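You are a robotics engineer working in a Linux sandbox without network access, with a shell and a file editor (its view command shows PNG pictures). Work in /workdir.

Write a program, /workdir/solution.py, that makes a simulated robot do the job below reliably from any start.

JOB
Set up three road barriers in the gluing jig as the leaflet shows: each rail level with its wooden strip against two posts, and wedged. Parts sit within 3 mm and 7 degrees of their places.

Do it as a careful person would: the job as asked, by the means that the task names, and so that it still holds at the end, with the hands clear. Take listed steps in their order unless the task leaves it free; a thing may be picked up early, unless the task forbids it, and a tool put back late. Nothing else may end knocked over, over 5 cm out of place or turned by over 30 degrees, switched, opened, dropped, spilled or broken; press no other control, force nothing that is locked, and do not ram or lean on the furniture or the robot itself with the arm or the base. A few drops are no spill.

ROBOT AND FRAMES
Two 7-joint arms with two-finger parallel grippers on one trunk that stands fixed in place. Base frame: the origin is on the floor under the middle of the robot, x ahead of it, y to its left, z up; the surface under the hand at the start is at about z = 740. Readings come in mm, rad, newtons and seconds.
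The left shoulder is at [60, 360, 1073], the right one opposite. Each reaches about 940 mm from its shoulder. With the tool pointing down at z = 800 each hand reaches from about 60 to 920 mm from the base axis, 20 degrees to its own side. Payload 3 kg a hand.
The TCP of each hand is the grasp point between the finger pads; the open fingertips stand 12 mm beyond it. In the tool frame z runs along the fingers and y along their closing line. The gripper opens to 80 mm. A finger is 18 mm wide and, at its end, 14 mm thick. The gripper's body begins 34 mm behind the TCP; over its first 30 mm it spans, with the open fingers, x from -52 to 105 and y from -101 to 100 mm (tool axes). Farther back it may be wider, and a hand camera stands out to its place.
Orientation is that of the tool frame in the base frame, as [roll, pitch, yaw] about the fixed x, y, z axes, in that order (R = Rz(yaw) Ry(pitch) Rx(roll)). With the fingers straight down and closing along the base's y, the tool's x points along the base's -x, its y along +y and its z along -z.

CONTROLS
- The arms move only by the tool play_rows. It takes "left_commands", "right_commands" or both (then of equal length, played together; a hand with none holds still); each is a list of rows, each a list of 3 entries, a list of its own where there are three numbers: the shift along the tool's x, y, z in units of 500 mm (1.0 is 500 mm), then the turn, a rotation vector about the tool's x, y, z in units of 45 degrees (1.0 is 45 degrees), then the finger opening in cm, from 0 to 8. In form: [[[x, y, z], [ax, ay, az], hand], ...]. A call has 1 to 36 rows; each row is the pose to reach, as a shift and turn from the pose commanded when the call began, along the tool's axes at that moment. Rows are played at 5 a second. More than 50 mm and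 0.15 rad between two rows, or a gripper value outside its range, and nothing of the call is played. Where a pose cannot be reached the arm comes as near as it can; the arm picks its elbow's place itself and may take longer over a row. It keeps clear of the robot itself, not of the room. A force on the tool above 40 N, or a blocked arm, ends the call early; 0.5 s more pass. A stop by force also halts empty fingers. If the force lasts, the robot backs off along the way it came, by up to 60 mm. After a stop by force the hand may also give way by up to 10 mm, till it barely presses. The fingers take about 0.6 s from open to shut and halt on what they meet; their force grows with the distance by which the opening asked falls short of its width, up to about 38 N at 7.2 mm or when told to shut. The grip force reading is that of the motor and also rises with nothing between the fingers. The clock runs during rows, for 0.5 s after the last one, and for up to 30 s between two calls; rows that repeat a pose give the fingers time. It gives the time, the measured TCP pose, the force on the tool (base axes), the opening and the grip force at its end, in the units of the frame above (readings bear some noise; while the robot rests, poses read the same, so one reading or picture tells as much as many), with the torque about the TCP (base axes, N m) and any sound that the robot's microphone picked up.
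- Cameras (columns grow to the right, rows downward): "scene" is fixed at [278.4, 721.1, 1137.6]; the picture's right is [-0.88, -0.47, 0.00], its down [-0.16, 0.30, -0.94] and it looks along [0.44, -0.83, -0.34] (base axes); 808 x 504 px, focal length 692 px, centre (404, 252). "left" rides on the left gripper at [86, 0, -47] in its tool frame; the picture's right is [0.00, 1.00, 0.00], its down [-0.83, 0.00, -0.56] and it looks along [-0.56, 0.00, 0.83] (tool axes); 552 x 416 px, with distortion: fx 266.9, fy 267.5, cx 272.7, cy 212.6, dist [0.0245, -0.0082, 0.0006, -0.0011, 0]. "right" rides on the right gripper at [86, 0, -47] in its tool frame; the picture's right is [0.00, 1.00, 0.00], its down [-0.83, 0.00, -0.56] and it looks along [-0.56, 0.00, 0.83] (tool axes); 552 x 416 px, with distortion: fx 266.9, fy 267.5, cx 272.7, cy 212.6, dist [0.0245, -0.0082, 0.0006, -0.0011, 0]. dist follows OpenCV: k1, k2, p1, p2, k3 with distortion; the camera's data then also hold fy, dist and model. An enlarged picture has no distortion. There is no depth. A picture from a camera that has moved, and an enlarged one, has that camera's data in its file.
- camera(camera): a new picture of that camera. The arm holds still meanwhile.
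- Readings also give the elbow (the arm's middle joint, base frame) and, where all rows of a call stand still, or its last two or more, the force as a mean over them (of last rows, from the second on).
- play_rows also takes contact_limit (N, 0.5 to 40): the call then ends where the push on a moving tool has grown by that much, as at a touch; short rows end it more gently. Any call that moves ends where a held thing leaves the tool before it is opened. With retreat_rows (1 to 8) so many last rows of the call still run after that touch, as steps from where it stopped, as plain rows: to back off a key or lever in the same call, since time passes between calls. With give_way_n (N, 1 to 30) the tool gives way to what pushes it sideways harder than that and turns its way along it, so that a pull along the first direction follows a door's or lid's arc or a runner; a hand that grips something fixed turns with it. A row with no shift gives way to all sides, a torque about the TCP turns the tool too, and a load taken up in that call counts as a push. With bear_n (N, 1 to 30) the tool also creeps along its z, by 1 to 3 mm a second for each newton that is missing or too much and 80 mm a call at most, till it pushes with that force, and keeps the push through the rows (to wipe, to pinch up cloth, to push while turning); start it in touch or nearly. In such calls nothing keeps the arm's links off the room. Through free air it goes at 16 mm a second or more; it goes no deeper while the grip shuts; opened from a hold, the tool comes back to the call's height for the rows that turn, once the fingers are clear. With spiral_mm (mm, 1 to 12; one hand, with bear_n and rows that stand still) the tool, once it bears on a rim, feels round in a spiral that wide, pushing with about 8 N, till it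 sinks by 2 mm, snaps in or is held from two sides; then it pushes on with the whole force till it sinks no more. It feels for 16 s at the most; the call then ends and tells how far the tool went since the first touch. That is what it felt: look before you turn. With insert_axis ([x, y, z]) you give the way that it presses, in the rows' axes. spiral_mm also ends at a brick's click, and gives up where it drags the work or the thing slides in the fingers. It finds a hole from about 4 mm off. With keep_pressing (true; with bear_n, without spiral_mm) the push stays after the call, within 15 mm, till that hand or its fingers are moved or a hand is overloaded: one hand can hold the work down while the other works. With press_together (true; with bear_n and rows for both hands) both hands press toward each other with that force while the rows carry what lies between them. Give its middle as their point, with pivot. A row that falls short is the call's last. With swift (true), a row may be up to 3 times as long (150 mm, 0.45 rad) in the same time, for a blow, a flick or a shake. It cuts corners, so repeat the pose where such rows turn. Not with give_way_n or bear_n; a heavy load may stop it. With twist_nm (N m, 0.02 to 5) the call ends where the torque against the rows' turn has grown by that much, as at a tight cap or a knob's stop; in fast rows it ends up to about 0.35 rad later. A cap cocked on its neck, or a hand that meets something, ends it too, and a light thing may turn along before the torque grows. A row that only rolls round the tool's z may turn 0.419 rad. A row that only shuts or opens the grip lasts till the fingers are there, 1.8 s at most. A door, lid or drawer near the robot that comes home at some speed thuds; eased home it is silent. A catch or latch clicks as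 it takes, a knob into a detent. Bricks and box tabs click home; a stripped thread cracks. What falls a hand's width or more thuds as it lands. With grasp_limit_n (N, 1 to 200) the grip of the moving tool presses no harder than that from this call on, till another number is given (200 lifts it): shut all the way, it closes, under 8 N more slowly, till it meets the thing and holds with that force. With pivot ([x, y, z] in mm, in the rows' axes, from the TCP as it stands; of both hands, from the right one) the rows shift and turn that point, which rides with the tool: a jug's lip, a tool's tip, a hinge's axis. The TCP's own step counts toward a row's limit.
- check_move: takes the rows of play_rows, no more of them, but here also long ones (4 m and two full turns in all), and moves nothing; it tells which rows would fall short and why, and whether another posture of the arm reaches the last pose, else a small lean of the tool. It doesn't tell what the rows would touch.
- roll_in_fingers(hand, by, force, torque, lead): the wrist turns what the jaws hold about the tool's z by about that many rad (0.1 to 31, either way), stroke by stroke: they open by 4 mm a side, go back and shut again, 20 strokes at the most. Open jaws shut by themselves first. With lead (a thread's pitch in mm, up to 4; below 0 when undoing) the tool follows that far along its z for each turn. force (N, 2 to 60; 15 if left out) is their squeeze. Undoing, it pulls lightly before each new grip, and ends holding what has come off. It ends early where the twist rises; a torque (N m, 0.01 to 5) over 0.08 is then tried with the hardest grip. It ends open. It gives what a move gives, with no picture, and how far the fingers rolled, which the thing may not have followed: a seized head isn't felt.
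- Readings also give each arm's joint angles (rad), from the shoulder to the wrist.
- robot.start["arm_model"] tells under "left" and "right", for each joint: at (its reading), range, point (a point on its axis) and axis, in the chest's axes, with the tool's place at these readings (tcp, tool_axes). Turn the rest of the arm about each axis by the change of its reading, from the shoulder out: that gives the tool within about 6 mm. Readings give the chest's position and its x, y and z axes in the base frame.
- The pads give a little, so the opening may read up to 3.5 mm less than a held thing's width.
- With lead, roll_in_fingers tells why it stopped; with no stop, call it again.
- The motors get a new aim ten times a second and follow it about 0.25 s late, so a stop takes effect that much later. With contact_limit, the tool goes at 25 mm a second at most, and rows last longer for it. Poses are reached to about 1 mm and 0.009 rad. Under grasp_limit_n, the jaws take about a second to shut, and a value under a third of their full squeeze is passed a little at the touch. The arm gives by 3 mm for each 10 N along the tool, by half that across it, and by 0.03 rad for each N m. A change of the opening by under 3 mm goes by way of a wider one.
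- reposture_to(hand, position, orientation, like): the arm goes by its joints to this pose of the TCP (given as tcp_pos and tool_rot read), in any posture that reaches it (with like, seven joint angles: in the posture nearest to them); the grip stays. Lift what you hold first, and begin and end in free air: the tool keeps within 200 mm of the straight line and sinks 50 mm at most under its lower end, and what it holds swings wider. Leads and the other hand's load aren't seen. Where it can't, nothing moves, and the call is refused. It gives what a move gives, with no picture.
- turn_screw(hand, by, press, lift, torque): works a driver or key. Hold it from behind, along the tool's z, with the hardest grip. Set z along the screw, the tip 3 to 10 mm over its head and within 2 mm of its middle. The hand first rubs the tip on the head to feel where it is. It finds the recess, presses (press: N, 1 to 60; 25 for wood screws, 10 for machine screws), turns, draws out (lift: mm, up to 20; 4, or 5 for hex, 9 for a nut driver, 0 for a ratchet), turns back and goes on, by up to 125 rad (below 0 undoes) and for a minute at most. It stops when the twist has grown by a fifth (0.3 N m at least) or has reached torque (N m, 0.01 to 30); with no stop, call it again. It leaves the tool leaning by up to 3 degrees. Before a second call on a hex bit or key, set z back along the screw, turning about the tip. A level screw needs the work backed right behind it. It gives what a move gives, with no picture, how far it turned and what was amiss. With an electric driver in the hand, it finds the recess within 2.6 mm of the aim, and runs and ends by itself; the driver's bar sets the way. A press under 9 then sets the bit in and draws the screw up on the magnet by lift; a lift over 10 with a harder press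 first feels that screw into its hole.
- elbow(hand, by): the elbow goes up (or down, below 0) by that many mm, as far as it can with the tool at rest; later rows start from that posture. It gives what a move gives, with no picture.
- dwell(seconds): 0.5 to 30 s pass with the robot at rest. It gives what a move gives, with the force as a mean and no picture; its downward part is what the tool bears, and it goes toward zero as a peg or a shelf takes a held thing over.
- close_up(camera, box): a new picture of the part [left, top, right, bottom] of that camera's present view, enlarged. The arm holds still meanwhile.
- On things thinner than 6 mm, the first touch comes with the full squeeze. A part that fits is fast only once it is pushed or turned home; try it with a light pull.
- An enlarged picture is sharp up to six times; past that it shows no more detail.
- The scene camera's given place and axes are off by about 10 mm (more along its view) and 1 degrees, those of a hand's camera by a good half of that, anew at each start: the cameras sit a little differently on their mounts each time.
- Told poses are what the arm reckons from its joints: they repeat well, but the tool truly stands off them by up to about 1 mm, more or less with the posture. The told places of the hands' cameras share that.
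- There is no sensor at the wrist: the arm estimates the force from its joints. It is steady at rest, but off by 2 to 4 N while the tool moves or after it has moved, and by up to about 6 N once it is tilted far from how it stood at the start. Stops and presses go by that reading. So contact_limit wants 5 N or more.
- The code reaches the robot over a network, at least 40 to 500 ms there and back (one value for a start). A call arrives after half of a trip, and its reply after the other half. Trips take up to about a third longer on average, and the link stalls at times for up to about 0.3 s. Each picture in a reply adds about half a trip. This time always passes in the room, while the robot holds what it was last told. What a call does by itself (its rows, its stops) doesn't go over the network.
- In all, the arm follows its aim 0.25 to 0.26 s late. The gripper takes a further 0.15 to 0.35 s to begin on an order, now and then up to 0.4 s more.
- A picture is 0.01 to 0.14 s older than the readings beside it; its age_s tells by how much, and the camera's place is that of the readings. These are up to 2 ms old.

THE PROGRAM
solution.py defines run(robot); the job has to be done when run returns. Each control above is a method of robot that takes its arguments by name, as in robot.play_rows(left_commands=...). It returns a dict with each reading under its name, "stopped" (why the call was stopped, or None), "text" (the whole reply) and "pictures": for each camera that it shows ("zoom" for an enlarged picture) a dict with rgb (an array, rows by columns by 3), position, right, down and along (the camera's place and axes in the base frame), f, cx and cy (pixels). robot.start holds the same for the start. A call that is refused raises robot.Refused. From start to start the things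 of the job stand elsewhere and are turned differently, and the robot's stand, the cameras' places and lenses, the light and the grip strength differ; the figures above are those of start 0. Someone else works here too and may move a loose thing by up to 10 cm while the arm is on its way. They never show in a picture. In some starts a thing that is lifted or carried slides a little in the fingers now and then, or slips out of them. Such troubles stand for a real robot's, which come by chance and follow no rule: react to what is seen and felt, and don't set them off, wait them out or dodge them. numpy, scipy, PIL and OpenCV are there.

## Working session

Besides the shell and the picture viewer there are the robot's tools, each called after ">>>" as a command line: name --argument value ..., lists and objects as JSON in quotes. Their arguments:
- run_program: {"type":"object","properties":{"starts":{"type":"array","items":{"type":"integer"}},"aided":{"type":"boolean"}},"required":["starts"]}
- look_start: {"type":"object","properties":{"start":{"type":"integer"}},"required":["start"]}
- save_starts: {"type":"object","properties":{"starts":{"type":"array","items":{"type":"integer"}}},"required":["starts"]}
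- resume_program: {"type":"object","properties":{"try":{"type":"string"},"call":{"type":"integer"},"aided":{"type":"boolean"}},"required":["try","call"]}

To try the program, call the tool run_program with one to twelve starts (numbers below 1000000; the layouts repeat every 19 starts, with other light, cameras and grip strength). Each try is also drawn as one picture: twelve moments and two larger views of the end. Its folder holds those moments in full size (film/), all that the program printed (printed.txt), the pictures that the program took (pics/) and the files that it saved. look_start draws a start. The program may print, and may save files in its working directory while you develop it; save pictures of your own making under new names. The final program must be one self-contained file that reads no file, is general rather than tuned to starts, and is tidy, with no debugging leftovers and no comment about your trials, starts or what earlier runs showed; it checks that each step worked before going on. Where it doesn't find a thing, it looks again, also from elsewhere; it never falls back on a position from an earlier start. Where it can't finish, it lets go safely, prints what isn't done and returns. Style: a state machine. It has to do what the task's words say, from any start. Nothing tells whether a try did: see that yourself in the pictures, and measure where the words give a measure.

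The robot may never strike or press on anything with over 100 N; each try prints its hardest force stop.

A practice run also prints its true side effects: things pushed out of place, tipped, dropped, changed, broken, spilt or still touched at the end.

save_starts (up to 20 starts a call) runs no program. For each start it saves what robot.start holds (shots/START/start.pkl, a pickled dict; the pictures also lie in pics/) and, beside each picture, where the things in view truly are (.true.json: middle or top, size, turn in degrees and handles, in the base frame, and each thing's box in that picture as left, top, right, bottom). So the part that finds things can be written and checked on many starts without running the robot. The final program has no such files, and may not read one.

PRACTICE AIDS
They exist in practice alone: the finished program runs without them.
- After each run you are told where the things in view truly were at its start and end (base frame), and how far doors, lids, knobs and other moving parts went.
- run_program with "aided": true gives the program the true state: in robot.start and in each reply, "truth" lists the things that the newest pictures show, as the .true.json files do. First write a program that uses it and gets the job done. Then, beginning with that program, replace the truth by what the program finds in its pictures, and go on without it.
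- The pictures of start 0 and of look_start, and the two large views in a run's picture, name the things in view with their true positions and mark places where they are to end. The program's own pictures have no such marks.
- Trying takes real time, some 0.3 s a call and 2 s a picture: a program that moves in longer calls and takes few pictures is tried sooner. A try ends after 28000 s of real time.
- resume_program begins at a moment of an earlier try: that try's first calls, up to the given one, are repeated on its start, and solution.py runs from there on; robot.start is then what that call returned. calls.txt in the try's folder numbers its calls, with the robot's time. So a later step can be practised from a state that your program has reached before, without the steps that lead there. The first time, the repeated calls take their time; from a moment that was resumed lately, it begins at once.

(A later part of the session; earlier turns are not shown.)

```bash
cd /workdir; wc -l src/*.py; cat src/a_geom.py src/b_models.py
```

```text
   190 src/a_geom.py
   173 src/b_models.py
   318 src/c_vision.py
    97 src/d_arms.py
   169 src/e_rig.py
   252 src/f_bench.py
   280 src/g_plan.py
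   589 src/h_job.py
  2068 total
"""Sets up three road barriers in the gluing jig: six posts, three rails, three wedges.

Every part is found by fitting its solid model to the hand cameras' pictures, carried by a
grasp that is checked against a model of the bench, measured again in the fingers, set in
by touch and looked at once more before the state machine goes on.
Lengths are in mm; a pose is a 4 x 4 matrix.
"""
import itertools
from collections import namedtuple
from contextlib import suppress

import cv2
import numpy as np
from scipy.optimize import least_squares
from scipy.spatial import ConvexHull, cKDTree
from scipy.spatial.transform import Rotation

# ---------------------------------------------------------------- poses

EX, EY, EZ = np.eye(3)


def pose(rot=None, at=(0, 0, 0)):
    out = np.eye(4)
    if rot is not None:
        out[:3, :3] = rot
    out[:3, 3] = at
    return out


def shift(x=0.0, y=0.0, z=0.0):
    return pose(None, (x, y, z))


def spin(vector):
    """The rotation matrix of a rotation vector."""
    return cv2.Rodrigues(np.asarray(vector, float))[0]


def about(axis, degrees):
    return spin(np.radians(degrees) * np.asarray(axis, float))


def rotvec(rot):
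    return Rotation.from_matrix(rot).as_rotvec()


def inverse(frame):
    return pose(frame[:3, :3].T, -frame[:3, :3].T @ frame[:3, 3])


def carry(frame, points):
    return np.asarray(points, float) @ frame[:3, :3].T + frame[:3, 3]


def unit(vector):
    return vector / np.maximum(np.linalg.norm(vector, axis=-1, keepdims=True), 1e-12)


def cross(a, b):
    return a[..., [1, 2, 0]] * b[..., [2, 0, 1]] - a[..., [2, 0, 1]] * b[..., [1, 2, 0]]


def apart(a, b):
    """How far two poses lie apart, in mm and degrees."""
    cosine = (np.sum(a[:3, :3] * b[:3, :3]) - 1) / 2
    return np.linalg.norm(a[:3, 3] - b[:3, 3]), np.degrees(np.arccos(np.clip(cosine, -1, 1)))


def heading(vector):
    return np.degrees(np.arctan2(vector[1], vector[0]))


def turned(frame, rot, centre):
    """The pose after a turn about a point of the room."""
    return pose(rot, centre - rot @ centre) @ frame


# ---------------------------------------------------------------- solid models

def block(xs, ys, zs):
    return np.array(list(itertools.product(xs, ys, zs)), float)


def prism(profile, axis, ends):
    """A convex profile drawn out along an axis."""
    return np.array([np.insert(np.array(p, float), axis, end) for p in profile for end in ends])


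class Solid:
    """A convex piece of one material."""

    def __init__(self, corners, material):
        self.corners, self.material = corners, material
        planes = ConvexHull(corners).equations
        self.planes = planes[np.sort(np.unique(planes.round(4) + 0.0, axis=0, return_index=True)[1])]
        self.touching = np.abs(corners @ self.planes[:, :3].T + self.planes[:, 3]) < 1e-3

    def edges(self):
        shared = self.touching.astype(int) @ self.touching.T
        return list(zip(*np.nonzero(np.triu(shared, 1) >= 2)))

    def skin(self, step):
        """Points spread over all faces."""
        points = [self.corners]
        for i, j in self.edges():
            count = int(np.linalg.norm(self.corners[j] - self.corners[i]) / step) + 2
            points.append(np.linspace(self.corners[i], self.corners[j], count))
        for plane, on in zip(self.planes, self.touching.T):
            rim = self.corners[on]
            u = unit(rim[1] - rim[0])
            axes = np.array([u, cross(plane[:3], u)])
            flat = (rim - rim[0]) @ axes.T
            grid = block(*(np.arange(lo + step / 2, hi, step) for lo, hi in zip(flat.min(0), flat.max(0))), [0])
            if len(grid):
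                grid = rim[0] + grid[:, :2] @ axes
                points.append(grid[(grid @ self.planes[:, :3].T + self.planes[:, 3]).max(1) < 1e-3])
        return np.vstack(points)


class Shape:
    """A union of convex solids, with sample points on the edges that a camera can see."""

    def __init__(self, pieces, step, skin_step=3.0, most=60):
        self.solids = [Solid(*piece) for piece in pieces]
        self.materials = np.array([s.material for s in self.solids])
        self.corners = np.vstack([s.corners for s in self.solids])
        self.low, self.high = self.corners.min(0), self.corners.max(0)
        self.middle = (self.low + self.high) / 2
        self.radius = np.linalg.norm(self.high - self.middle)
        self.box = block(*zip(self.low, self.high))
        self.planes = np.vstack([s.planes for s in self.solids]).astype(np.float32)
        self.first = np.cumsum([0] + [len(s.planes) for s in self.solids[:-1]])
        self._sample_edges(step, most)
        skin = np.vstack([s.skin(skin_step) for s in self.solids])
        self.skin = skin[np.unique((skin / min(skin_step / 2, 1.5)).round(), axis=0, return_index=True)[1]]

    def gaps(self, points):
        """For each point and solid, about how far the point lies outside it."""
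        heights = points.astype(np.float32) @ self.planes[:, :3].T + self.planes[:, 3]
        return np.maximum.reduceat(heights, self.first, axis=1)

    def _sample_edges(self, step, most):
        ends, shares, base = [], [], 0
        for solid in self.solids:
            for i, j in solid.edges():
                length = np.linalg.norm(solid.corners[j] - solid.corners[i])
                count = min(int(np.ceil((length / step) ** 0.8)), most) if length > min(1.5 * step, 2.2) else 0
                ends += [(base + i, base + j)] * count
                shares += [(k + 0.7) / (count + 0.4) for k in range(count)]
            base += len(solid.corners)
        ends, shares = np.array(ends), np.array(shares)[:, None]
        a, b = self.corners[ends[:, 0]], self.corners[ends[:, 1]]
        points, along = a + shares * (b - a), unit(b - a)
        u = unit(cross(along, np.array([0.31, 0.57, 0.76])))
        v = cross(along, u)
        names = np.unique(self.materials, return_inverse=True)[1]
        ring = []
        for angle in np.linspace(0, 2 * np.pi, 24, endpoint=False):
            gaps = self.gaps(points + 0.15 * (np.cos(angle) * u + np.sin(angle) * v))
            ring.append(np.where(gaps.min(1) < 0, names[gaps.argmin(1)], -1))
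        ring = np.array(ring)
        filled = (ring >= 0).sum(0)
        mixed = ((ring >= 0) & (ring != ring.max(0))).any(0)
        keep = (filled < 23) & (mixed | (np.abs(filled - 12) > 1))
        self.points, self.along = points[keep], along[keep]
        self.ends, self.shares = ends[keep], shares[keep]

    def _spans(self, points, eye, grow):
        """Where the rays from the eye enter and leave each solid; 1 is at the point."""
        normals, offsets = self.planes[:, :3], self.planes[:, 3] - np.float32(grow)
        start = normals @ eye.astype(np.float32) + offsets
        rate = (points - eye).astype(np.float32) @ normals.T
        rate[np.abs(rate) < 1e-6] = 1e-6
        when = -start / rate
        return (np.maximum.reduceat(np.where(rate < 0, when, 0), self.first, axis=1),
                np.minimum.reduceat(np.where(rate > 0, when, 9), self.first, axis=1))

    def hides(self, points, eye, grow=-0.04):
        """Which of the points this shape hides from the eye; all in its own frame."""
        enter, leave = self._spans(points, eye, grow)
        return (enter < np.minimum(leave, 1)).any(1)

    def shows(self, points, eye):
        """The material that the eye sees in the direction of each point, or an empty name."""
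        enter, leave = self._spans(points, eye, 0.0)
        enter[enter >= leave] = 9
        return np.where(enter.min(1) < 9, self.materials[enter.argmin(1)], "")


# ---------------------------------------------------------------- the things of the job

JIG_TOP, BOARD_TOP = 17.4, 8.0
ROWS = (-52.0, 12.0, 76.0)
WEDGE_HOLDERS, RAIL_HOLDERS = (-59.7, 5.3, 70.3), (-85.0, -40.0, 5.0)
POST_Y, RAIL_X, RAIL_Z, WEDGE_X = 70.0, -15.0, 26.75, -18.3


def moved(pieces, x=0.0, y=0.0, z=0.0):
    return [(corners + (x, y, z), material) for corners, material in pieces]


def mirrored(profile):
    return [(a, side * b) for a, b in profile for side in (-1, 1)]


def post_pieces():
    """Origin under the middle of the foot, x along the web, z up."""
    foot = np.vstack([block((-19.6, 19.6), (-19.6, 19.6), (0, 2.9)), block((-17.1, 17.1), (-17.1, 17.1), (6.7,))])
    flange = prism(mirrored([(11.25, 5.7), (9.4, 5.7), (8.5, 1.6)]), 2, (6.7, 37.2))
    web = block((-8.5, 8.5), (-1.6, 1.6), (6.7, 37.2))
    return [(foot, "dark"), (flange, "grey"), (flange * (-1, 1, 1), "grey"), (web, "grey")]


def rail_pieces():
    """Origin in the middle, x toward the wooden strip, y along the rail."""
    half = prism([(-1.15, 0), (-1.15, 10.5), (-2.1, 10.5), (-3.3, 5.0), (-2.2, 0)], 1, (-105, 105))
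    back = block((-1.15, -0.95), (-105, 105), (-10.5, 10.5))
    strip = prism(mirrored([(-0.95, 5.5), (2.0, 5.5), (3.3, 4.2)]), 1, (-105, 105))
    return [(half, "blue"), (half * (1, 1, -1), "blue"), (back, "dark"), (strip, "brown")]


def wedge_pieces():
    """Origin under the straight face, which looks along x; the thin end is down."""
    levels = [block((bevel - 8.85 - z / 10, -bevel), (bevel - 12, 12 - bevel), (z,))
              for z, bevel in ((0, 1.2), (1.2, 0), (51.1, 0), (52, 0.9))]
    return [(np.vstack(levels), "red")]


def socket_pieces():
    side = prism([(12.4, 0), (16.9, 0), (16.9, 14.4), (14.4, 14.4), (12.4, 12.4)], 0, (-19.4, 4.6))
    back = prism([(-19.4, 0), (-9.8, 0), (-11.4, 18.9), (-13.7, 21.8), (-19.4, 21.8)], 1, (-12.4, 12.4))
    lip = prism([(4.6, 0), (0, 0), (0, 10.35), (1.5, 11.85), (4.6, 11.85)], 1, (-12.4, 12.4))
    return [(corners, "wood") for corners in (side, side * (1, -1, 1), back, lip)]


def fork_pieces(seat):
    top = seat + 13.5
    prong = prism([(3.5, seat), (7.6, seat), (7.6, top), (5.5, top), (3.5, top - 2)], 1, (94.2, 109.4))
    end = prism([(105.4, seat), (109.4, seat), (109.4, top), (107.4, top), (105.4, top - 2)], 0, (-3.5, 3.5))
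    fork = (block((-7.6, 7.6), (94.2, 109.4), (0, seat)), prong, prong * (-1, 1, 1), end)
    return [(corners * (1, side, 1), "wood") for corners in fork for side in (-1, 1)]


def pocket_pieces():
    profile = [(19.95, 0), (23.6, 0), (23.6, 4.9), (21.45, 4.9), (19.95, 3.4)]
    wall = np.array([(r, side * r, z) for r, z in profile for side in (-1, 1)])
    return [(wall @ about(EZ, turn).T, "wood") for turn in (0, 90, 180, 270)]


def jaw_pieces():
    """The fingertips of the fully open gripper as its own camera sees them, in the tool frame."""
    profile = [(8.6, -5.1), (8.6, 9.2), (7.7, 11.3), (5.6, 12.2), (-7.8, 12.2), (-10.8, 9.2), (-10.8, -5.1)]
    return [(prism(profile, 1, (side * inner, side * outer)), material) for side in (-1, 1)
            for inner, outer, material in ((40.8, 49.5, "dark"), (49.5, 54.35, "grey"))]


def plate(half_x, half_y, bottom, top):
    return [(block((-half_x, half_x), (-half_y, half_y), (bottom, top)), "wood")]


def pair(pieces):
    return moved(pieces, y=-POST_Y) + moved(pieces, y=POST_Y)


def in_rows(pieces, xs, y, z):
    return [piece for x in xs for piece in moved(pieces, x, y, z)]


JIG_PLATE = plate(109.7, 119.75, 4.0, JIG_TOP)
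JIG_ROW = pair(pocket_pieces()) + moved(fork_pieces(16.3), RAIL_X) + moved(socket_pieces(), WEDGE_X)
SHAPES = {
    "post": Shape(post_pieces(), 1.6, 2.5),
    "rail": Shape(rail_pieces(), 0.9, 2.5, 30),
    "wedge": Shape(wedge_pieces(), 1.0, 2.5),
    "sample": Shape(pair(post_pieces()) + moved(rail_pieces(), -14.55, 0, RAIL_Z), 3.0),
    "jig": Shape(JIG_PLATE + in_rows(JIG_ROW, ROWS, 0, JIG_TOP), 9.0, 3.5),
    "post board": Shape(plate(104.7, 109.7, 0, BOARD_TOP)
                        + in_rows(socket_pieces(), WEDGE_HOLDERS, -75, BOARD_TOP), 5.0, 3.5),
    "rail board": Shape(plate(104.8, 119.8, 0, BOARD_TOP)
                        + in_rows(fork_pieces(6.0), RAIL_HOLDERS, 0, BOARD_TOP), 5.0, 3.5),
    "leaflet": Shape([(prism([(0, 7), (149, 265), (151.6, 263.5), (2.6, 5.5)], 1, (-210, 210)), "paper")], 3.0, 8.0),
    "jaws": Shape(jaw_pieces(), 1.0, 20.0),
}
HALF_TURNS = {"post": pose(about(EZ, 180)), "rail": pose(about(EX, 180))}
WEDGE_FLIP = turned(np.eye(4), about(EY, -5.7) @ about(EZ, 180), np.array([-5.72, 0, 26]))
PLACES = ([("post", shift(x, y, JIG_TOP)) for x in ROWS[::-1] for y in (-POST_Y, POST_Y)]
          + [("rail", shift(x + RAIL_X, 0, JIG_TOP + RAIL_Z)) for x in ROWS[::-1]]
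          + [("wedge", shift(x + WEDGE_X, 0, JIG_TOP)) for x in ROWS[::-1]])
HOLDERS = ([("post board", "wedge", shift(x, -75, BOARD_TOP)) for x in WEDGE_HOLDERS]
           + [("rail board", "rail", shift(x, 0, BOARD_TOP + 16.5)) for x in RAIL_HOLDERS])

# The gripper in the tool frame; a finger's y counts outward from the face of its pad.
FINGER = Shape([(prism([(side * x, z) for x, z in ((9.3, -5.5), (9.3, 10.0), (7.0, 12.3)) for side in (-1, 1)],
                       1, (0, 14.4)), "dark"),
                (np.vstack([block((-9.3, 9.3), (0, 14.4), (3,)), block((-10.5, 10.5), (0, 26.5), (-22, -36))]),
                 "grey")], 50.0, 4.0)
GRIPPER = Shape([(corners, "grey") for corners in (
    np.vstack([block((-20, 20), (-101, 101), (-34,)), block((-32, 32), (-103, 103), (-85, -112))]),
    block((-53, 0), (-17, 17), (-80, -44)),
    prism([(92, -46), (107, -68), (28, -102), (28, -82), (68, -60)], 1, (-14, 14)),
    prism([48 * about(EZ, turn)[0, :2] for turn in range(0, 360, 45)], 2, (-112, -330)),
    prism([96 * about(EZ, turn)[0, :2] for turn in range(0, 360, 45)], 2, (-112, -152)))], 50.0, 9.0)
# The room that is left around a resting hand.
BERTH = Shape([(prism([140 * about(EZ, turn)[0, :2] for turn in range(0, 360, 30)], 2, (30, -380)), "grey")],
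              50.0, 14.0)


class Thing:
    """A shape at a pose."""

    def __init__(self, kind, frame, shape=None):
        self.kind, self.frame, self.shape = kind, frame, shape or SHAPES[kind]
        self.views, self.doubtful = [], False

    @property
    def middle(self):
        return carry(self.frame, self.shape.middle)

    @property
    def box(self):
        return carry(self.frame, self.shape.box)

    @property
    def skin(self):
        return carry(self.frame, self.shape.skin)

    @property
    def bottom(self):
        return carry(self.frame, self.shape.corners)[:, 2].min()

    @property
    def settled(self):
        """Whether it has been made out beyond doubt, from two directions."""
        rays = unit(np.array([view.eye for view in self.views]).reshape(-1, 3) - self.middle)
        return not self.doubtful and (rays @ rays.T < 0.95).any()

    def at(self, frame):
        return Thing(self.kind, frame, self.shape)

    def gaps(self, points):
        return self.shape.gaps(carry(inverse(self.frame), points)).min(1)

    def hides(self, points, eye, grow):
        rays = unit(points - eye)
        near = np.linalg.norm(cross(rays, self.middle - eye), axis=1) < self.shape.radius + grow
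        if near.any():
            back = inverse(self.frame)
            near[near] = self.shape.hides(carry(back, points[near]), carry(back, eye), grow)
        return near


def alike(kind, frame):
    """All poses in which a part looks the same."""
    return [frame, frame @ HALF_TURNS[kind]] if kind in HALF_TURNS else [frame]


def miss(kind, frame, goal):
    """How far a part's middle is from a goal and how far it is turned, in mm and degrees."""
    middle = shift(*SHAPES[kind].middle)
    return min((apart(twin @ middle, goal @ middle) for twin in alike(kind, frame)), key=lambda m: m[1])
```

```bash
cd /workdir; cat src/c_vision.py
```

```text
# ---------------------------------------------------------------- pictures

COLOURS = ("red", "blue", "dark", "wood", "paper")

# How stiffly a fit is tied to its first pose: three shifts, then three turns.
FREE = np.diag([0.02, 0.02, 0.02, 5.0, 5.0, 5.0])
FLAT = np.diag([0.02, 0.02, 1e5, 1e9, 1e9, 5.0])
SLIDING = np.diag([0.4, 0.4, 400, 3e7, 3e7, 3e3])
UNTURNED = np.diag([0.02, 0.02, 0.02, 1e9, 1e9, 1e9])


def ramp(values, zero, one):
    return np.clip((values - zero) / (one - zero), 0, 1)


def camera_pose(picture):
    u, _, v = np.linalg.svd(np.array([picture["right"], picture["down"], picture["along"]]).T)
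    return pose(u @ v, picture["position"])


def colour_cast(rgb):
    """The tint of the grey bench in a picture."""
    pixels = cv2.blur(rgb, (5, 5))[::4, ::4].reshape(-1, 3) + 1.0
    tints = (pixels / pixels.mean(1, keepdims=True))[pixels.mean(1) > 60]
    cast = np.ones(3)
    for width in (0.25, 0.1, 0.05):
        near = np.abs(tints - cast).max(1) < width
        cast = np.median(tints[near], axis=0) if near.any() else cast
    return cast


class View:
    """An undistorted picture with its camera's pose and the parts of the robot that were in the way."""

    def __init__(self, picture, hand, mount, cast, blockers):
        self.hand, self.cast, self.blockers = hand, cast, blockers
        self.rgb, self.f = np.asarray(picture["rgb"], np.uint8), float(picture["f"])
        self.centre = np.array([picture["cx"], picture["cy"]]) - 0.5
        if "dist" in picture:
            plain, lens = (np.array([[self.f, 0, self.centre[0]], [0, f, self.centre[1]], [0, 0, 1]])
                           for f in (self.f, picture["fy"]))
            maps = cv2.initUndistortRectifyMap(lens, np.array(picture["dist"], float), None, plain,
                                               self.rgb.shape[1::-1], cv2.CV_32FC1)
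            self.rgb = cv2.remap(self.rgb, *maps, cv2.INTER_LINEAR, borderMode=cv2.BORDER_REPLICATE)
        self.size = np.array(self.rgb.shape[1::-1])
        self.told = camera_pose(picture)
        self.frame = self.told @ mount
        self.tone = cv2.GaussianBlur(16 * np.sqrt(self.rgb + np.float32(8)), (0, 0), 0.8)
        self._colours, self._layers = None, {}

    @property
    def eye(self):
        return self.frame[:3, 3]

    def without_blockers(self):
        self.blockers = []
        return self

    def project(self, points):
        seen = (points - self.eye) @ self.frame[:3, :3]
        return self.centre + self.f * seen[..., :2] / np.maximum(seen[..., 2:], 1e-3)

    def scale(self, points):
        """Pixels for each mm at these points."""
        return self.f / np.maximum((points - self.eye) @ self.frame[:3, 2], 20.0)

    def covers(self, pixels, border=3):
        return ((pixels > border) & (pixels < self.size - 1 - border)).all(-1)

    def ground(self, pixels, height):
        """Where the rays through these pixels come down to a height."""
        flat = (np.asarray(pixels, float) - self.centre) / self.f
        rays = flat @ self.frame[:3, :2].T + self.frame[:3, 2]
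        return self.eye + rays * (height - self.eye[2]) / np.minimum(rays[..., 2:], -0.05)

    def read(self, image, points):
        """The image's values at a two-dimensional array of points of the room."""
        return cv2.remap(image, self.project(points).astype(np.float32), None, cv2.INTER_LINEAR,
                         borderMode=cv2.BORDER_REPLICATE)

    def open_to(self, points, others=()):
        """Which points lie in the picture with nothing known in front of them."""
        clear = self.covers(self.project(points))
        for things, grow in ((self.blockers, 0.8), (others, -0.4)):
            for thing in things:
                if clear.any():
                    clear[clear] = ~thing.hides(points[clear], self.eye, grow)
        return clear

    @property
    def colours(self):
        """For each material, how much each pixel looks like it, from 0 to 255."""
        if self._colours is None:
            r, g, b = cv2.split(cv2.GaussianBlur(self.rgb / self.cast.astype(np.float32), (0, 0), 0.8))
            light, warmth = np.percentile(g[::4, ::4], 70), (r - b) / (r + b + 40)
            redness, yellowness = (r - g) / (r + g + 30), (g - b) / (np.abs(r - b) + 10)
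            greenness = ramp((g - np.maximum(r, b)) / (g + 30), 0.04, 0.1)
            masks = {
                "red": ramp(redness, 0.18, 0.3) * ramp(redness - yellowness, 0.1, 0.18),
                "blue": ramp(warmth, -0.17, -0.27),
                "dark": ramp(r / light, 0.58, 0.3) * ramp(np.abs(warmth), 0.34, 0.22) * (1 - greenness),
                "wood": ramp(warmth, 0.08, 0.13) * ramp(redness, 0.3, 0.22) * ramp(redness, -0.02, 0.0),
                "paper": ramp(g / light, 0.85, 1.1) * ramp(warmth, 0.0, 0.02) * ramp(warmth, 0.13, 0.09),
                "cloth": np.maximum(greenness, ramp(redness, 0.17, 0.24) * ramp(redness - yellowness, 0.16, 0.1)),
            }
            self._colours = {name: (255 * mask).astype(np.uint8) for name, mask in masks.items()}
        return self._colours

    def layers(self, shrink):
        """A smaller stack of images: edges in eight directions, then the materials' colours."""
        if shrink not in self._layers:
            size = tuple(int(n) for n in np.round(self.size / shrink))
            tone = cv2.resize(self.tone, size, interpolation=cv2.INTER_AREA)
            dx, dy = (cv2.Sobel(tone, -1, *order, scale=0.125) for order in ((1, 0), (0, 1)))
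            cos, sin = (dx * dx - dy * dy).sum(2), 2 * (dx * dy).sum(2)
            power = np.hypot(cos, sin) + 1e-6
            edges = [np.maximum((cos * np.cos(angle) + sin * np.sin(angle)) / power, 0) ** 3 * power / (power + 50)
                     for angle in np.arange(8, dtype=np.float32) * np.float32(np.pi / 4)]
            edges = [cv2.blur(cv2.dilate(edge, np.ones((3, 3))), (3, 3)) for edge in edges]
            colours = [cv2.resize(self.colours[name], size, interpolation=cv2.INTER_AREA) / np.float32(255)
                       for name in COLOURS]
            stack = np.array(edges + colours, np.float32)
            stack[:, cv2.resize(self.outline(self.blockers), size) > 0] = 0.25
            stack[:, [0, -1]] = stack[:, :, [0, -1]] = 0.25
            self._layers = {shrink: stack}
        return self._layers[shrink]

    def outline(self, things, grow=1):
        """A mask of the pixels that these things cover."""
        mask = np.zeros(self.rgb.shape[:2], np.uint8)
        for thing in things:
            for solid in thing.shape.solids:
                corners = carry(thing.frame, solid.corners)
                if ((corners - self.eye) @ self.frame[:3, 2]).min() > 5:
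                    cv2.fillConvexPoly(mask, cv2.convexHull(self.project(corners).round().astype(np.int32)), 1)
        return cv2.dilate(mask, np.ones((2 * grow + 1, 2 * grow + 1), np.uint8))


class Edges:
    """The points on a thing's edges that face a camera, and the material that shows to either side."""

    def __init__(self, thing, view, gap, most=10000):
        shape, eye = thing.shape, carry(inverse(thing.frame), view.eye)
        chosen = np.argsort(np.arange(len(shape.points)) * 0.618034 % 1)[:most]
        points, along = shape.points[chosen], shape.along[chosen]
        across = cross(along, unit(points - eye))
        facing = (np.linalg.norm(across, axis=1) > 0.25) & ~shape.hides(points, eye)
        points, along, across = points[facing], along[facing], unit(across[facing])
        self.sides = np.stack([shape.shows(points + way * gap * across, eye) for way in (-1, 1)], axis=1)
        self.points = carry(thing.frame, points)
        self.along, self.across = along @ thing.frame[:3, :3].T, across @ thing.frame[:3, :3].T
        self.view, self.gap = view, gap
        self.colours = [name for name in COLOURS if name in shape.materials]

    def keep(self, chosen):
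        self.points, self.along, self.across, self.sides = (
            values[chosen] for values in (self.points, self.along, self.across, self.sides))

    @property
    def probes(self):
        return self.points[:, None] + self.gap * np.array([[-1], [1]]) * self.across[:, None]

    @property
    def weights(self):
        """Outlines count fully, creases less, and those of the rail's rounded faces hardly."""
        creases = np.where(np.isin(self.sides[:, 0], ("blue", "brown")), 0.08, 0.4)
        return np.where(self.sides[:, 0] != self.sides[:, 1], 1.0, creases)

    def search(self, reach):
        """How far across each edge the picture's best matching edge lies, in mm, and its strength."""
        view, pixel = self.view, 1 / self.view.scale(self.points)[:, None]
        half = int(max(3, reach / np.median(pixel)))
        steps = np.arange(-half - 2, half + 3)
        lines = self.points[:, None] + (steps * pixel)[..., None] * self.across[:, None]
        tone = sum(view.read(view.tone, lines + (way * pixel * self.along)[:, None]) for way in (-2, 0, 2)) / 3
        slope = np.linalg.norm(tone[:, 2:] - tone[:, :-2], axis=2) / 2
        before, here, after = slope[:, :-2], slope[:, 1:-1], slope[:, 2:]
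        merit = (here >= before) * (here > after) * here / (here + 8) * np.exp(-(steps[2:-2] / half) ** 2)
        for name in self.colours:
            way = np.diff((self.sides == name).astype(int), axis=1)
            share = view.read(view.colours[name], lines) / 255
            merit = merit * np.where(way != 0, 0.3 + np.maximum(way * (share[:, 4:] - share[:, :-4]), -0.25), 1)
        best = np.arange(len(merit)), merit.argmax(1)
        nudge = (before[best] - after[best]) / np.minimum(2 * (before[best] - 2 * here[best] + after[best]), -1e-6)
        return (steps[2:-2][best[1]] + np.clip(nudge, -0.5, 0.5)) * pixel[:, 0], here[best] * (merit[best] > 0)


def measure(thing, view, reach, others=()):
    """Edge points in the thing's frame, the normals of the planes in which the camera sees them, and weights."""
    edges = Edges(thing, view, 1.2 / view.scale(thing.middle))
    edges.keep(view.open_to(edges.points, others))
    if len(edges.points) < 5:
        return np.zeros((0, 3)), np.zeros((0, 3)), np.zeros(0)
    offsets, strengths = edges.search(reach)
    normals = unit(cross(edges.along, edges.points + offsets[:, None] * edges.across - view.eye))
    return carry(inverse(thing.frame), edges.points), normals, edges.weights * ramp(strengths, 2.0, 6.0)


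def fit(thing, views, reaches, hold=FREE, others=()):
    """The thing, moved so that its edges lie on those in the views; hold ties it to its present pose."""
    first, frame = thing, thing.frame
    for reach in reaches:
        parts = []
        for view in views:
            points, normals, weights = measure(thing.at(frame), view, reach, others)
            blur = np.hypot(0.12, 0.45 / view.scale(carry(frame, points)))
            parts.append((points, normals, normals @ view.eye, weights * (0.2 / blur) ** 2, blur))
        points, normals, offsets, weights, blur = (np.concatenate(values) for values in zip(*parts))
        for width in (1.0, 0.5, 0.25, 0.15):
            placed, middle = carry(frame, points), carry(frame, thing.shape.middle)
            errors = (placed * normals).sum(1) - offsets
            trust = weights / (1 + (errors / np.maximum(width * reach, blur)) ** 2)
            slopes = np.hstack([normals, cross(placed - middle, normals)])
            gone = np.r_[middle - first.middle, rotvec(frame[:3, :3] @ first.frame[:3, :3].T)]
            step = np.linalg.solve((slopes.T * trust) @ slopes + hold + 10 * FREE,
                                   -(slopes.T * trust) @ errors - hold @ gone)
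            frame = shift(*step[:3]) @ turned(frame, spin(step[3:]), middle)
    return thing.at(frame)


def judge(thing, views, others=()):
    """How well the views bear a thing out (0 to 1), and the largest share of it that one of them shows."""
    merits, shares = [], []
    for view in views:
        pixel = 1 / view.scale(thing.middle)
        edges = Edges(thing, view, max(0.6, 1.5 * pixel))
        clear = view.open_to(edges.points, others)
        if clear.sum() < 10:
            continue
        edges.keep(clear)
        offsets, strengths = edges.search(1.2)
        found = ramp(strengths, 1.5, 4.0) * np.exp(-(offsets / (0.35 + pixel)) ** 2)
        looks = np.concatenate([view.read(view.colours[name], edges.probes)[edges.sides == name] / 255
                                for name in edges.colours] + [[0.5]])
        merits.append(np.average(found, weights=edges.weights) * ramp(looks.mean(), 0.05, 0.65))
        shares.append(clear.mean())
    return (np.average(merits, weights=shares), max(shares)) if shares else (0.0, 0.0)


def sweep(kind, views, turns, spots, slack, resting=False, count=4):
    """Tries a shape in every turn with its middle at (or, resting, above) every spot; gives the best matches."""
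    shape, found = SHAPES[kind], []
    centre = spots.mean(0)
    for turn in turns:
        lift = -EZ * ((shape.corners - shape.middle) @ turn[2]).min() * resting
        thing, merit = Thing(kind, pose(turn, centre + lift - turn @ shape.middle)), 0
        for view in views:
            stack = view.layers(max(1.0, round(2 * slack * float(view.scale(centre)) / 1.5) / 2))
            edges = Edges(thing, view, slack, 220)
            run = view.project(edges.points + 0.1 * edges.along) - view.project(edges.points)
            layers = [np.round(np.arctan2(run[:, 0], -run[:, 1]) / (np.pi / 8)).astype(int) % 8]
            points, weights = [edges.points], [edges.weights / max(edges.weights.sum(), 1)]
            own = max(np.isin(edges.sides, edges.colours).sum(), 1)
            for name in edges.colours:
                inside = (edges.sides == name).ravel()
                points.append(edges.probes.reshape(-1, 3))
                layers.append(np.full(len(inside), 8 + COLOURS.index(name)))
                weights.append(np.where(inside, 1, -0.5 * inside.sum() / max((~inside).sum(), 1)) / own)
            merit = merit + read_layers(view, stack, np.vstack(points), np.concatenate(layers),
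                                        spots - centre) @ np.concatenate(weights).astype(np.float32)
        found.append((merit.max(), thing.at(shift(*spots[merit.argmax()] - centre) @ thing.frame)))
    return [thing for _, thing in sorted(found, key=lambda pair: -pair[0])[:count]]


def read_layers(view, stack, points, layers, moves):
    """For each move of the points, what each point's own layer holds where the point is seen."""
    size = np.array(stack.shape[:0:-1])
    zoom = size / view.size
    lens = np.vstack([np.c_[np.diag(view.f * zoom), (view.centre + 0.5) * zoom], EZ]) @ view.frame[:3, :3].T
    own, moved_by = (lens @ (points - view.eye).T).astype(np.float32), (lens @ moves.T).astype(np.float32)
    seen = own[:, None] + moved_by[:, :, None]
    depth = np.maximum(seen[2], 1)
    column, row = (np.clip(seen[k] / depth, 0, size[k] - 1).astype(np.int32) for k in (0, 1))
    return stack.ravel()[(layers.astype(np.int32) * np.int32(size[1]) + row) * np.int32(size[0]) + column]


def grid(centre, reach, step, axes=np.eye(3)):
    """Spots around a centre, as far as the reach along each axis."""
    return centre + block(*(step * np.arange(-(r // step), r // step + 1) for r in reach)) @ axes


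def yaws(rests, angles):
    return [about(EZ, angle) @ rest for rest in rests for angle in angles]


def better(*findings):
    return max(findings, key=lambda finding: finding[1])


def end_shift(rail, views, others):
    """How far a rail has to go along its length to end where its colours end."""
    tips = rail.shape.skin[np.abs(rail.shape.skin[:, 1]) > 65][::3]
    probes = np.vstack([tips, tips + 40 * np.sign(tips) * EY])
    shifts = np.arange(-38.0, 39)
    merits = -0.15 * np.abs(shifts)
    for view in views:
        points = probes[view.open_to(carry(rail.frame, probes), others)]
        if len(points):
            eye = carry(inverse(rail.frame), view.eye)
            shown = np.array([rail.shape.shows(points - y * EY, eye - y * EY) for y in shifts])
            for name, weight in (("blue", 1.0), ("dark", 0.5)):
                own = view.outline([thing for thing in others if name in thing.shape.materials]) == 0
                votes = own * (view.colours[name] / np.float32(255) - np.float32(0.4))
                merits += weight * (shown == name) @ view.read(votes, carry(rail.frame, points)[None])[0]
    return shifts[merits.argmax()]


def best_fit(guesses, views, reaches, hold=FREE, others=()):
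    """Fits each guess; gives the best result and its merit."""
    fitted = [fit(guess, views, reaches, hold, others) for guess in guesses]
    best, merit = better(*((thing, judge(thing, views, others)[0]) for thing in fitted))
    slid = end_shift(best, views, others) if best.kind == "rail" and merit > 0.3 else 0
    if abs(slid) > 1:
        best = fit(best.at(best.frame @ shift(y=slid)), views, (2, 1, 0.6), hold, others)
        merit = judge(best, views, others)[0]
    return best, merit
```

```bash
cd /workdir; cat src/f_bench.py
```

```text
# ---------------------------------------------------------------- what is known of the bench

NEEDED = {"post": 6, "rail": 3, "wedge": 3}
SURE, LIKELY = 0.68, 0.5
UPRIGHT = np.eye(3)
LYING = {"post": [about(EY, 103.5), about(EX, 112)],
         "rail": [about(EY, 90), about(EY, -90)],
         "wedge": [about(EY, 90), about(EY, -84), about(EX, 90), about(EX, -90)]}


def tilt(frame):
    return np.degrees(np.arccos(np.clip(frame[2, 2], -1, 1)))


def leaning(angles, directions):
    return [about(about(EZ, direction) @ EX, angle) for angle in angles for direction in directions]


class Bench:
    """The fixtures, the parts and the cloths, as last seen."""

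    def __init__(self):
        self.table = 740.0
        self.fixtures, self.parts, self.cloth = {}, [], np.zeros((0, 3))
        self.cloth_give, self.failures = 6.0, []

    @property
    def jig(self):
        return self.fixtures["jig"]

    def things(self, without=None):
        return [thing for thing in list(self.fixtures.values()) + self.parts if thing is not without]

    def goal(self, place):
        return self.jig.frame @ PLACES[place][1]

    def place_of(self, part):
        """The place in the jig in which a part sits well, if any."""
        for place, (kind, _) in enumerate(PLACES):
            if kind == part.kind:
                distance, angle = miss(kind, part.frame, self.goal(place))
                ends_off = np.linalg.norm(cross(part.frame[:3, 1], self.goal(place)[:3, 1])) * part.shape.high[1]
                if distance < 2.4 and angle < 5.5 and ends_off < 2.0:
                    return place
        return None

    def loose(self):
        return [part for part in self.parts if self.place_of(part) is None]

    def empty_places(self):
        return sorted(set(range(len(PLACES))) - {self.place_of(part) for part in self.parts})

    def missing(self):
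        known = [part.kind for part in self.parts if not part.doubtful]
        return [kind for kind, count in NEEDED.items() if known.count(kind) < count]

    def covering(self, place):
        """The parts in the jig that have to come out before a place can be filled, the topmost last."""
        kind, frame = PLACES[place]
        seated = {self.place_of(part): part for part in self.parts}
        return [seated[later] for later in range(place, len(PLACES))
                if later in seated and PLACES[later][0] != kind and abs(PLACES[later][1][0, 3] - frame[0, 3]) < 55]

    def slide(self, fixture, frame):
        """Notes that a fixture has moved over the table, with the parts that it bears."""
        frame = pose(about(EZ, heading(frame[:, 0])), (*frame[:2, 3], fixture.frame[2, 3]))
        for part in self.parts:
            if (np.abs(carry(inverse(fixture.frame), part.middle)) < fixture.shape.high)[:2].all():
                part.frame, part.views = frame @ inverse(fixture.frame) @ part.frame, []
        fixture.frame = frame

    def floor(self, points):
        """The points brought down to the table or board under them."""
        points = np.array(points, float)
        points[:, 2] = self.table
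        for name, top in (("post board", BOARD_TOP), ("rail board", BOARD_TOP), ("jig", JIG_TOP)):
            if name in self.fixtures:
                board = self.fixtures[name]
                over = (np.abs(carry(inverse(board.frame), points)) < board.shape.high)[:, :2].all(1)
                points[over, 2] = self.table + top
        return points

    def seats(self, kind):
        """The poses that holders give to a part of this kind."""
        frames = [self.goal(place) for place in range(len(PLACES)) if PLACES[place][0] == kind]
        for name, held, frame in HOLDERS:
            if held == kind and name in self.fixtures:
                frames.append(self.fixtures[name].frame @ frame)
        if kind == "rail":
            frames += [frame @ pose(about(EZ, 180)) for frame in frames]
        return [Thing(kind, frame) for frame in frames]

    def has_room_for(self, thing, without=None):
        """Whether a thing could truly be there: on the bench, and not inside another."""
        skin = thing.skin[::3]
        return -4 < thing.bottom - self.table < 75 and not any(
            (other.gaps(skin) < (0.5 if other.kind in NEEDED or other.kind == "sample" else -2.5)).mean() > 0.25
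            for other in self.things(without)
            if np.linalg.norm(other.middle - thing.middle) < other.shape.radius + thing.shape.radius)

    def find_fixture(self, name, views, centre, reach, angles, slack):
        """Searches the level of a point, around it, for a fixture; gives the best match and its merit."""
        guesses = []
        for rough in sweep(name, views, yaws([UPRIGHT], angles), grid(centre, (*reach, 0), slack * 1.5), slack, True, 3):
            spots = grid(np.r_[rough.middle[:2], centre[2]], (slack * 2, slack * 2, 0), slack / 2)
            guesses += sweep(name, views, yaws([rough.frame[:3, :3]], range(-6, 7, 2)), spots, slack / 2, True, 1)
        for guess in guesses:
            guess.frame[2, 3] = centre[2]
        return best_fit(guesses, views, (slack, 3, 1.5), FLAT, self.things(self.fixtures.get(name)))

    def track(self, view):
        """Finds anew each fixture that a view should show and does not."""
        for name, thing in self.fixtures.items():
            if view.open_to(thing.skin[::40]).mean() > 0.75 and view.scale(thing.middle) > 0.55:
                merit = best_fit([thing], [view], (2, 1.5), FLAT, self.things(thing))[1]
                if merit < 0.45:
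                    angles = heading(thing.frame[:, 0]) + np.arange(-36, 37, 6)
                    found, better = self.find_fixture(name, [view], np.r_[thing.middle[:2], thing.frame[2, 3]],
                                                      (130, 130), angles, 5)
                    if better > max(0.45, merit + 0.15):
                        self.slide(thing, found.frame)

    def map_cloth(self, views):
        """Finds the top of the cloths: within their outline in all views, the height at which the views agree best."""
        ground = np.dstack(np.meshgrid(np.arange(300, 1100, 2.5), np.arange(-720, 720, 2.5), [self.table]))
        ballots = []
        for view in views:
            cloth = cv2.morphologyEx((view.colours["cloth"] > 127).astype(np.uint8), cv2.MORPH_OPEN, np.ones((3, 3)))
            cloth = cv2.dilate(cv2.morphologyEx(cloth, cv2.MORPH_CLOSE, np.ones((11, 11))), np.ones((3, 3)))
            ballot = np.where(cloth > 0, 1, np.where(view.outline(self.parts) > 0, 0, -2)).astype(np.float32)
            ballot[view.outline(view.blockers, 8) > 0] = ballot[[0, -1]] = ballot[:, [0, -1]] = 0
            ballots.append(ballot)
        heights, standing, agreement = np.arange(5, 150, 5), True, []
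        for height in heights:
            votes = [view.read(ballot, ground + height * EZ) for view, ballot in zip(views, ballots)]
            standing = standing & (sum(votes) >= 2)
            shades = []
            for view, vote in zip(views, votes):
                shade = view.read(view.tone, ground + height * EZ).sum(2)
                shade = (shade - cv2.blur(shade, (7, 7))) * (vote != 0)
                shades.append(shade / np.sqrt(cv2.blur(shade ** 2, (7, 7)) + 16))
            pairs = cv2.GaussianBlur(sum(shades) ** 2 - sum(shade ** 2 for shade in shades), (0, 0), 4)
            agreement.append(np.where(standing, pairs, -np.inf))
        ground[..., 2] += cv2.medianBlur(heights[np.argmax(agreement, axis=0)].astype(np.uint8), 7)
        covered = cv2.morphologyEx(np.isfinite(agreement[0]).astype(np.uint8), cv2.MORPH_OPEN, np.ones((7, 7)))
        self.cloth = ground[::2, ::2][covered[::2, ::2] > 0]

    def blobs(self, view, colour):
        """Patches of a colour that nothing known accounts for, each as points on the bench, largest first."""
        alike_in_colour = {colour, "paper"} | ({"red"} if colour == "dark" else set())
        known = [thing for thing in self.things() if alike_in_colour & set(thing.shape.materials)]
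        cloth = cv2.morphologyEx((view.colours["cloth"] > 127).astype(np.uint8), cv2.MORPH_OPEN, np.ones((7, 7)))
        taken = view.outline(known, 3) | view.outline(view.blockers, 6) | cv2.dilate(cloth, np.ones((5, 5)))
        mask = ((view.colours[colour] > 190) & (taken == 0)).astype(np.uint8)
        count, labels = cv2.connectedComponents(cv2.dilate(mask, np.ones((5, 5))))
        found = []
        for label in range(1, count):
            points = view.ground(np.argwhere((labels == label) & (mask > 0))[:, ::-1],
                                 self.table + (28 if colour == "red" else 12))
            middle = points.mean(0)
            area = len(points) / view.scale(middle) ** 2
            if 60 < area < 9000 and 260 < middle[0] < 980 and abs(middle[1]) < 680:
                found.append((area, points))
        return [points for _, points in sorted(found, key=lambda pair: -pair[0])]

    def recognise(self, kind, views, patch, without=None, thorough=False):
        """The part of this kind that best explains a patch, and its merit; likely poses are tried first."""
        others, centre = self.things(without), patch.mean(0)
        if kind == "rail":
            run = heading(np.linalg.eigh(np.cov(patch[:, :2].T))[1][:, 1])
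            axes = about(EZ, run).T
            spare = np.clip((230 - np.ptp(patch @ axes[0])) / 2, 25, 90)
            spots = grid(centre, (spare, 22, 0), 2.0, axes)
            angles = [run + side + nudge for side in (-90, 90) for nudge in (-3, -1.5, 0, 1.5, 3)]
            rounds = [yaws([UPRIGHT] + LYING[kind], angles),
                      yaws([about(EY, roll) for roll in (-65, -35, 35, 65)], angles)]
        else:
            spots = grid(centre, (36, 36, 0), 3.0)
            angles = range(0, 360, 12)
            upright = yaws([UPRIGHT], angles[:15] if kind == "post" else angles)
            rounds = [upright, yaws(LYING[kind], angles), yaws(leaning((14,), range(0, 360, 60)), angles)]
            if thorough:
                rounds.append(yaws(leaning(range(35, 180, 24), range(0, 360, 30)), angles[::2]))
        spots, best = self.floor(spots), (None, 0.0)
        for turns in [None] + rounds:
            if turns is None:
                guesses = [seat for seat in self.seats(kind) if seat.gaps(patch[::5]).min() < 15]
            else:
                guesses = sweep(kind, views, turns, spots, 1.8, True, 5)
            for guess in guesses:
                found = self.refit(guess, views, (1.5, 1, 0.6) if turns is None else (4, 2, 1, 0.6), others)
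                if found[1] > best[1] and self.has_room_for(found[0], without):
                    best = found
            if best[1] > SURE:
                break
        return self.either_way(best, views, others)

    def update(self, part, view):
        """Brings a known part up to date by a new view, or forgets it; tells whether it is still there."""
        others, views = self.things(part), [view]
        if judge(part, views, others)[1] < 0.3:
            return True
        seen, merit = best_fit([part], views, (3, 1.5, 0.8), SLIDING, others)
        if not part.settled or merit < LIKELY or miss(part.kind, seen.frame, part.frame)[0] > 3:
            seen, merit = self.refit(part, views, (3, 1.5, 0.8), others)
            if merit < SURE:
                seen, merit = better((seen, merit), self.recognise(part.kind, views, part.skin, part))
            if merit < LIKELY - 0.1:
                self.parts.remove(part)
                return False
            if part.views and miss(part.kind, seen.frame, part.frame)[0] < 15:
                more = part.views[-2:] + views
                both = self.either_way(better(*(self.refit(guess, more, (3, 1.5, 0.8), others)
                                                for guess in (part, seen))), more, others)[0]
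                placed, placed_merit = best_fit([both], views, (1.5, 0.8), SLIDING, others)
                if placed_merit > merit - 0.15:
                    seen, views = placed, more
            part.doubtful = merit < SURE and (part.doubtful or max(miss(part.kind, seen.frame, part.frame)) > 6)
            part.views = views
        part.frame = seen.frame
        return True

    def refit(self, guess, views, reaches, others):
        """Fits a part freely and, where it nearly rests flat, resting flat; gives the better with its merit."""
        free, merit = best_fit([guess], views, reaches, FREE, others)
        found = [(free, merit - 0.08)]
        ups = [twin[2, :3] for rest in [UPRIGHT] + LYING[guess.kind] for twin in alike(guess.kind, pose(rest))]
        up = max((free.frame[:3, :3] @ up for up in ups), key=lambda up: up[2])
        if up[2] > (0.8 if guess.kind == "rail" else 0.98):
            flat = free.at(turned(free.frame, spin(unit(cross(up, EZ)) * np.arccos(min(up[2], 1))), free.middle))
            ray, seats = flat.middle - views[-1].eye, self.seats(guess.kind)
            on_edge = guess.kind == "rail" and abs(flat.frame[2, 2]) > 0.5
            levels = {round(seat.bottom - self.table, 1) for seat in seats} | {0.0, BOARD_TOP, JIG_TOP}
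            for level in levels:
                drop = flat.bottom - self.table - level
                low = flat.at(shift(*ray * drop / max(-ray[2], 10)) @ flat.frame)
                seated = any(np.linalg.norm((seat.middle - low.middle) * (1, 1, 5)) < 5 for seat in seats)
                borne = abs(self.floor([low.middle])[0, 2] - low.bottom) < 1 and not on_edge
                if abs(drop) < 14 and (seated or borne):
                    low, low_merit = best_fit([low], views, (1.5, 0.8), FLAT, others)
                    if seated or not any((other.gaps(low.skin[::7]) < -2).mean() > 0.02 for other in others):
                        found.append((low, low_merit + 0.04))
        return better(*found)

    def either_way(self, found, views, others):
        """A wedge looks much the same after half a turn about its length; gives the better of the two."""
        part = found[0]
        if part is None or part.kind != "wedge":
            return found
        return better(found, self.refit(part.at(part.frame @ WEDGE_FLIP), views, (2, 1, 0.6), others))
```

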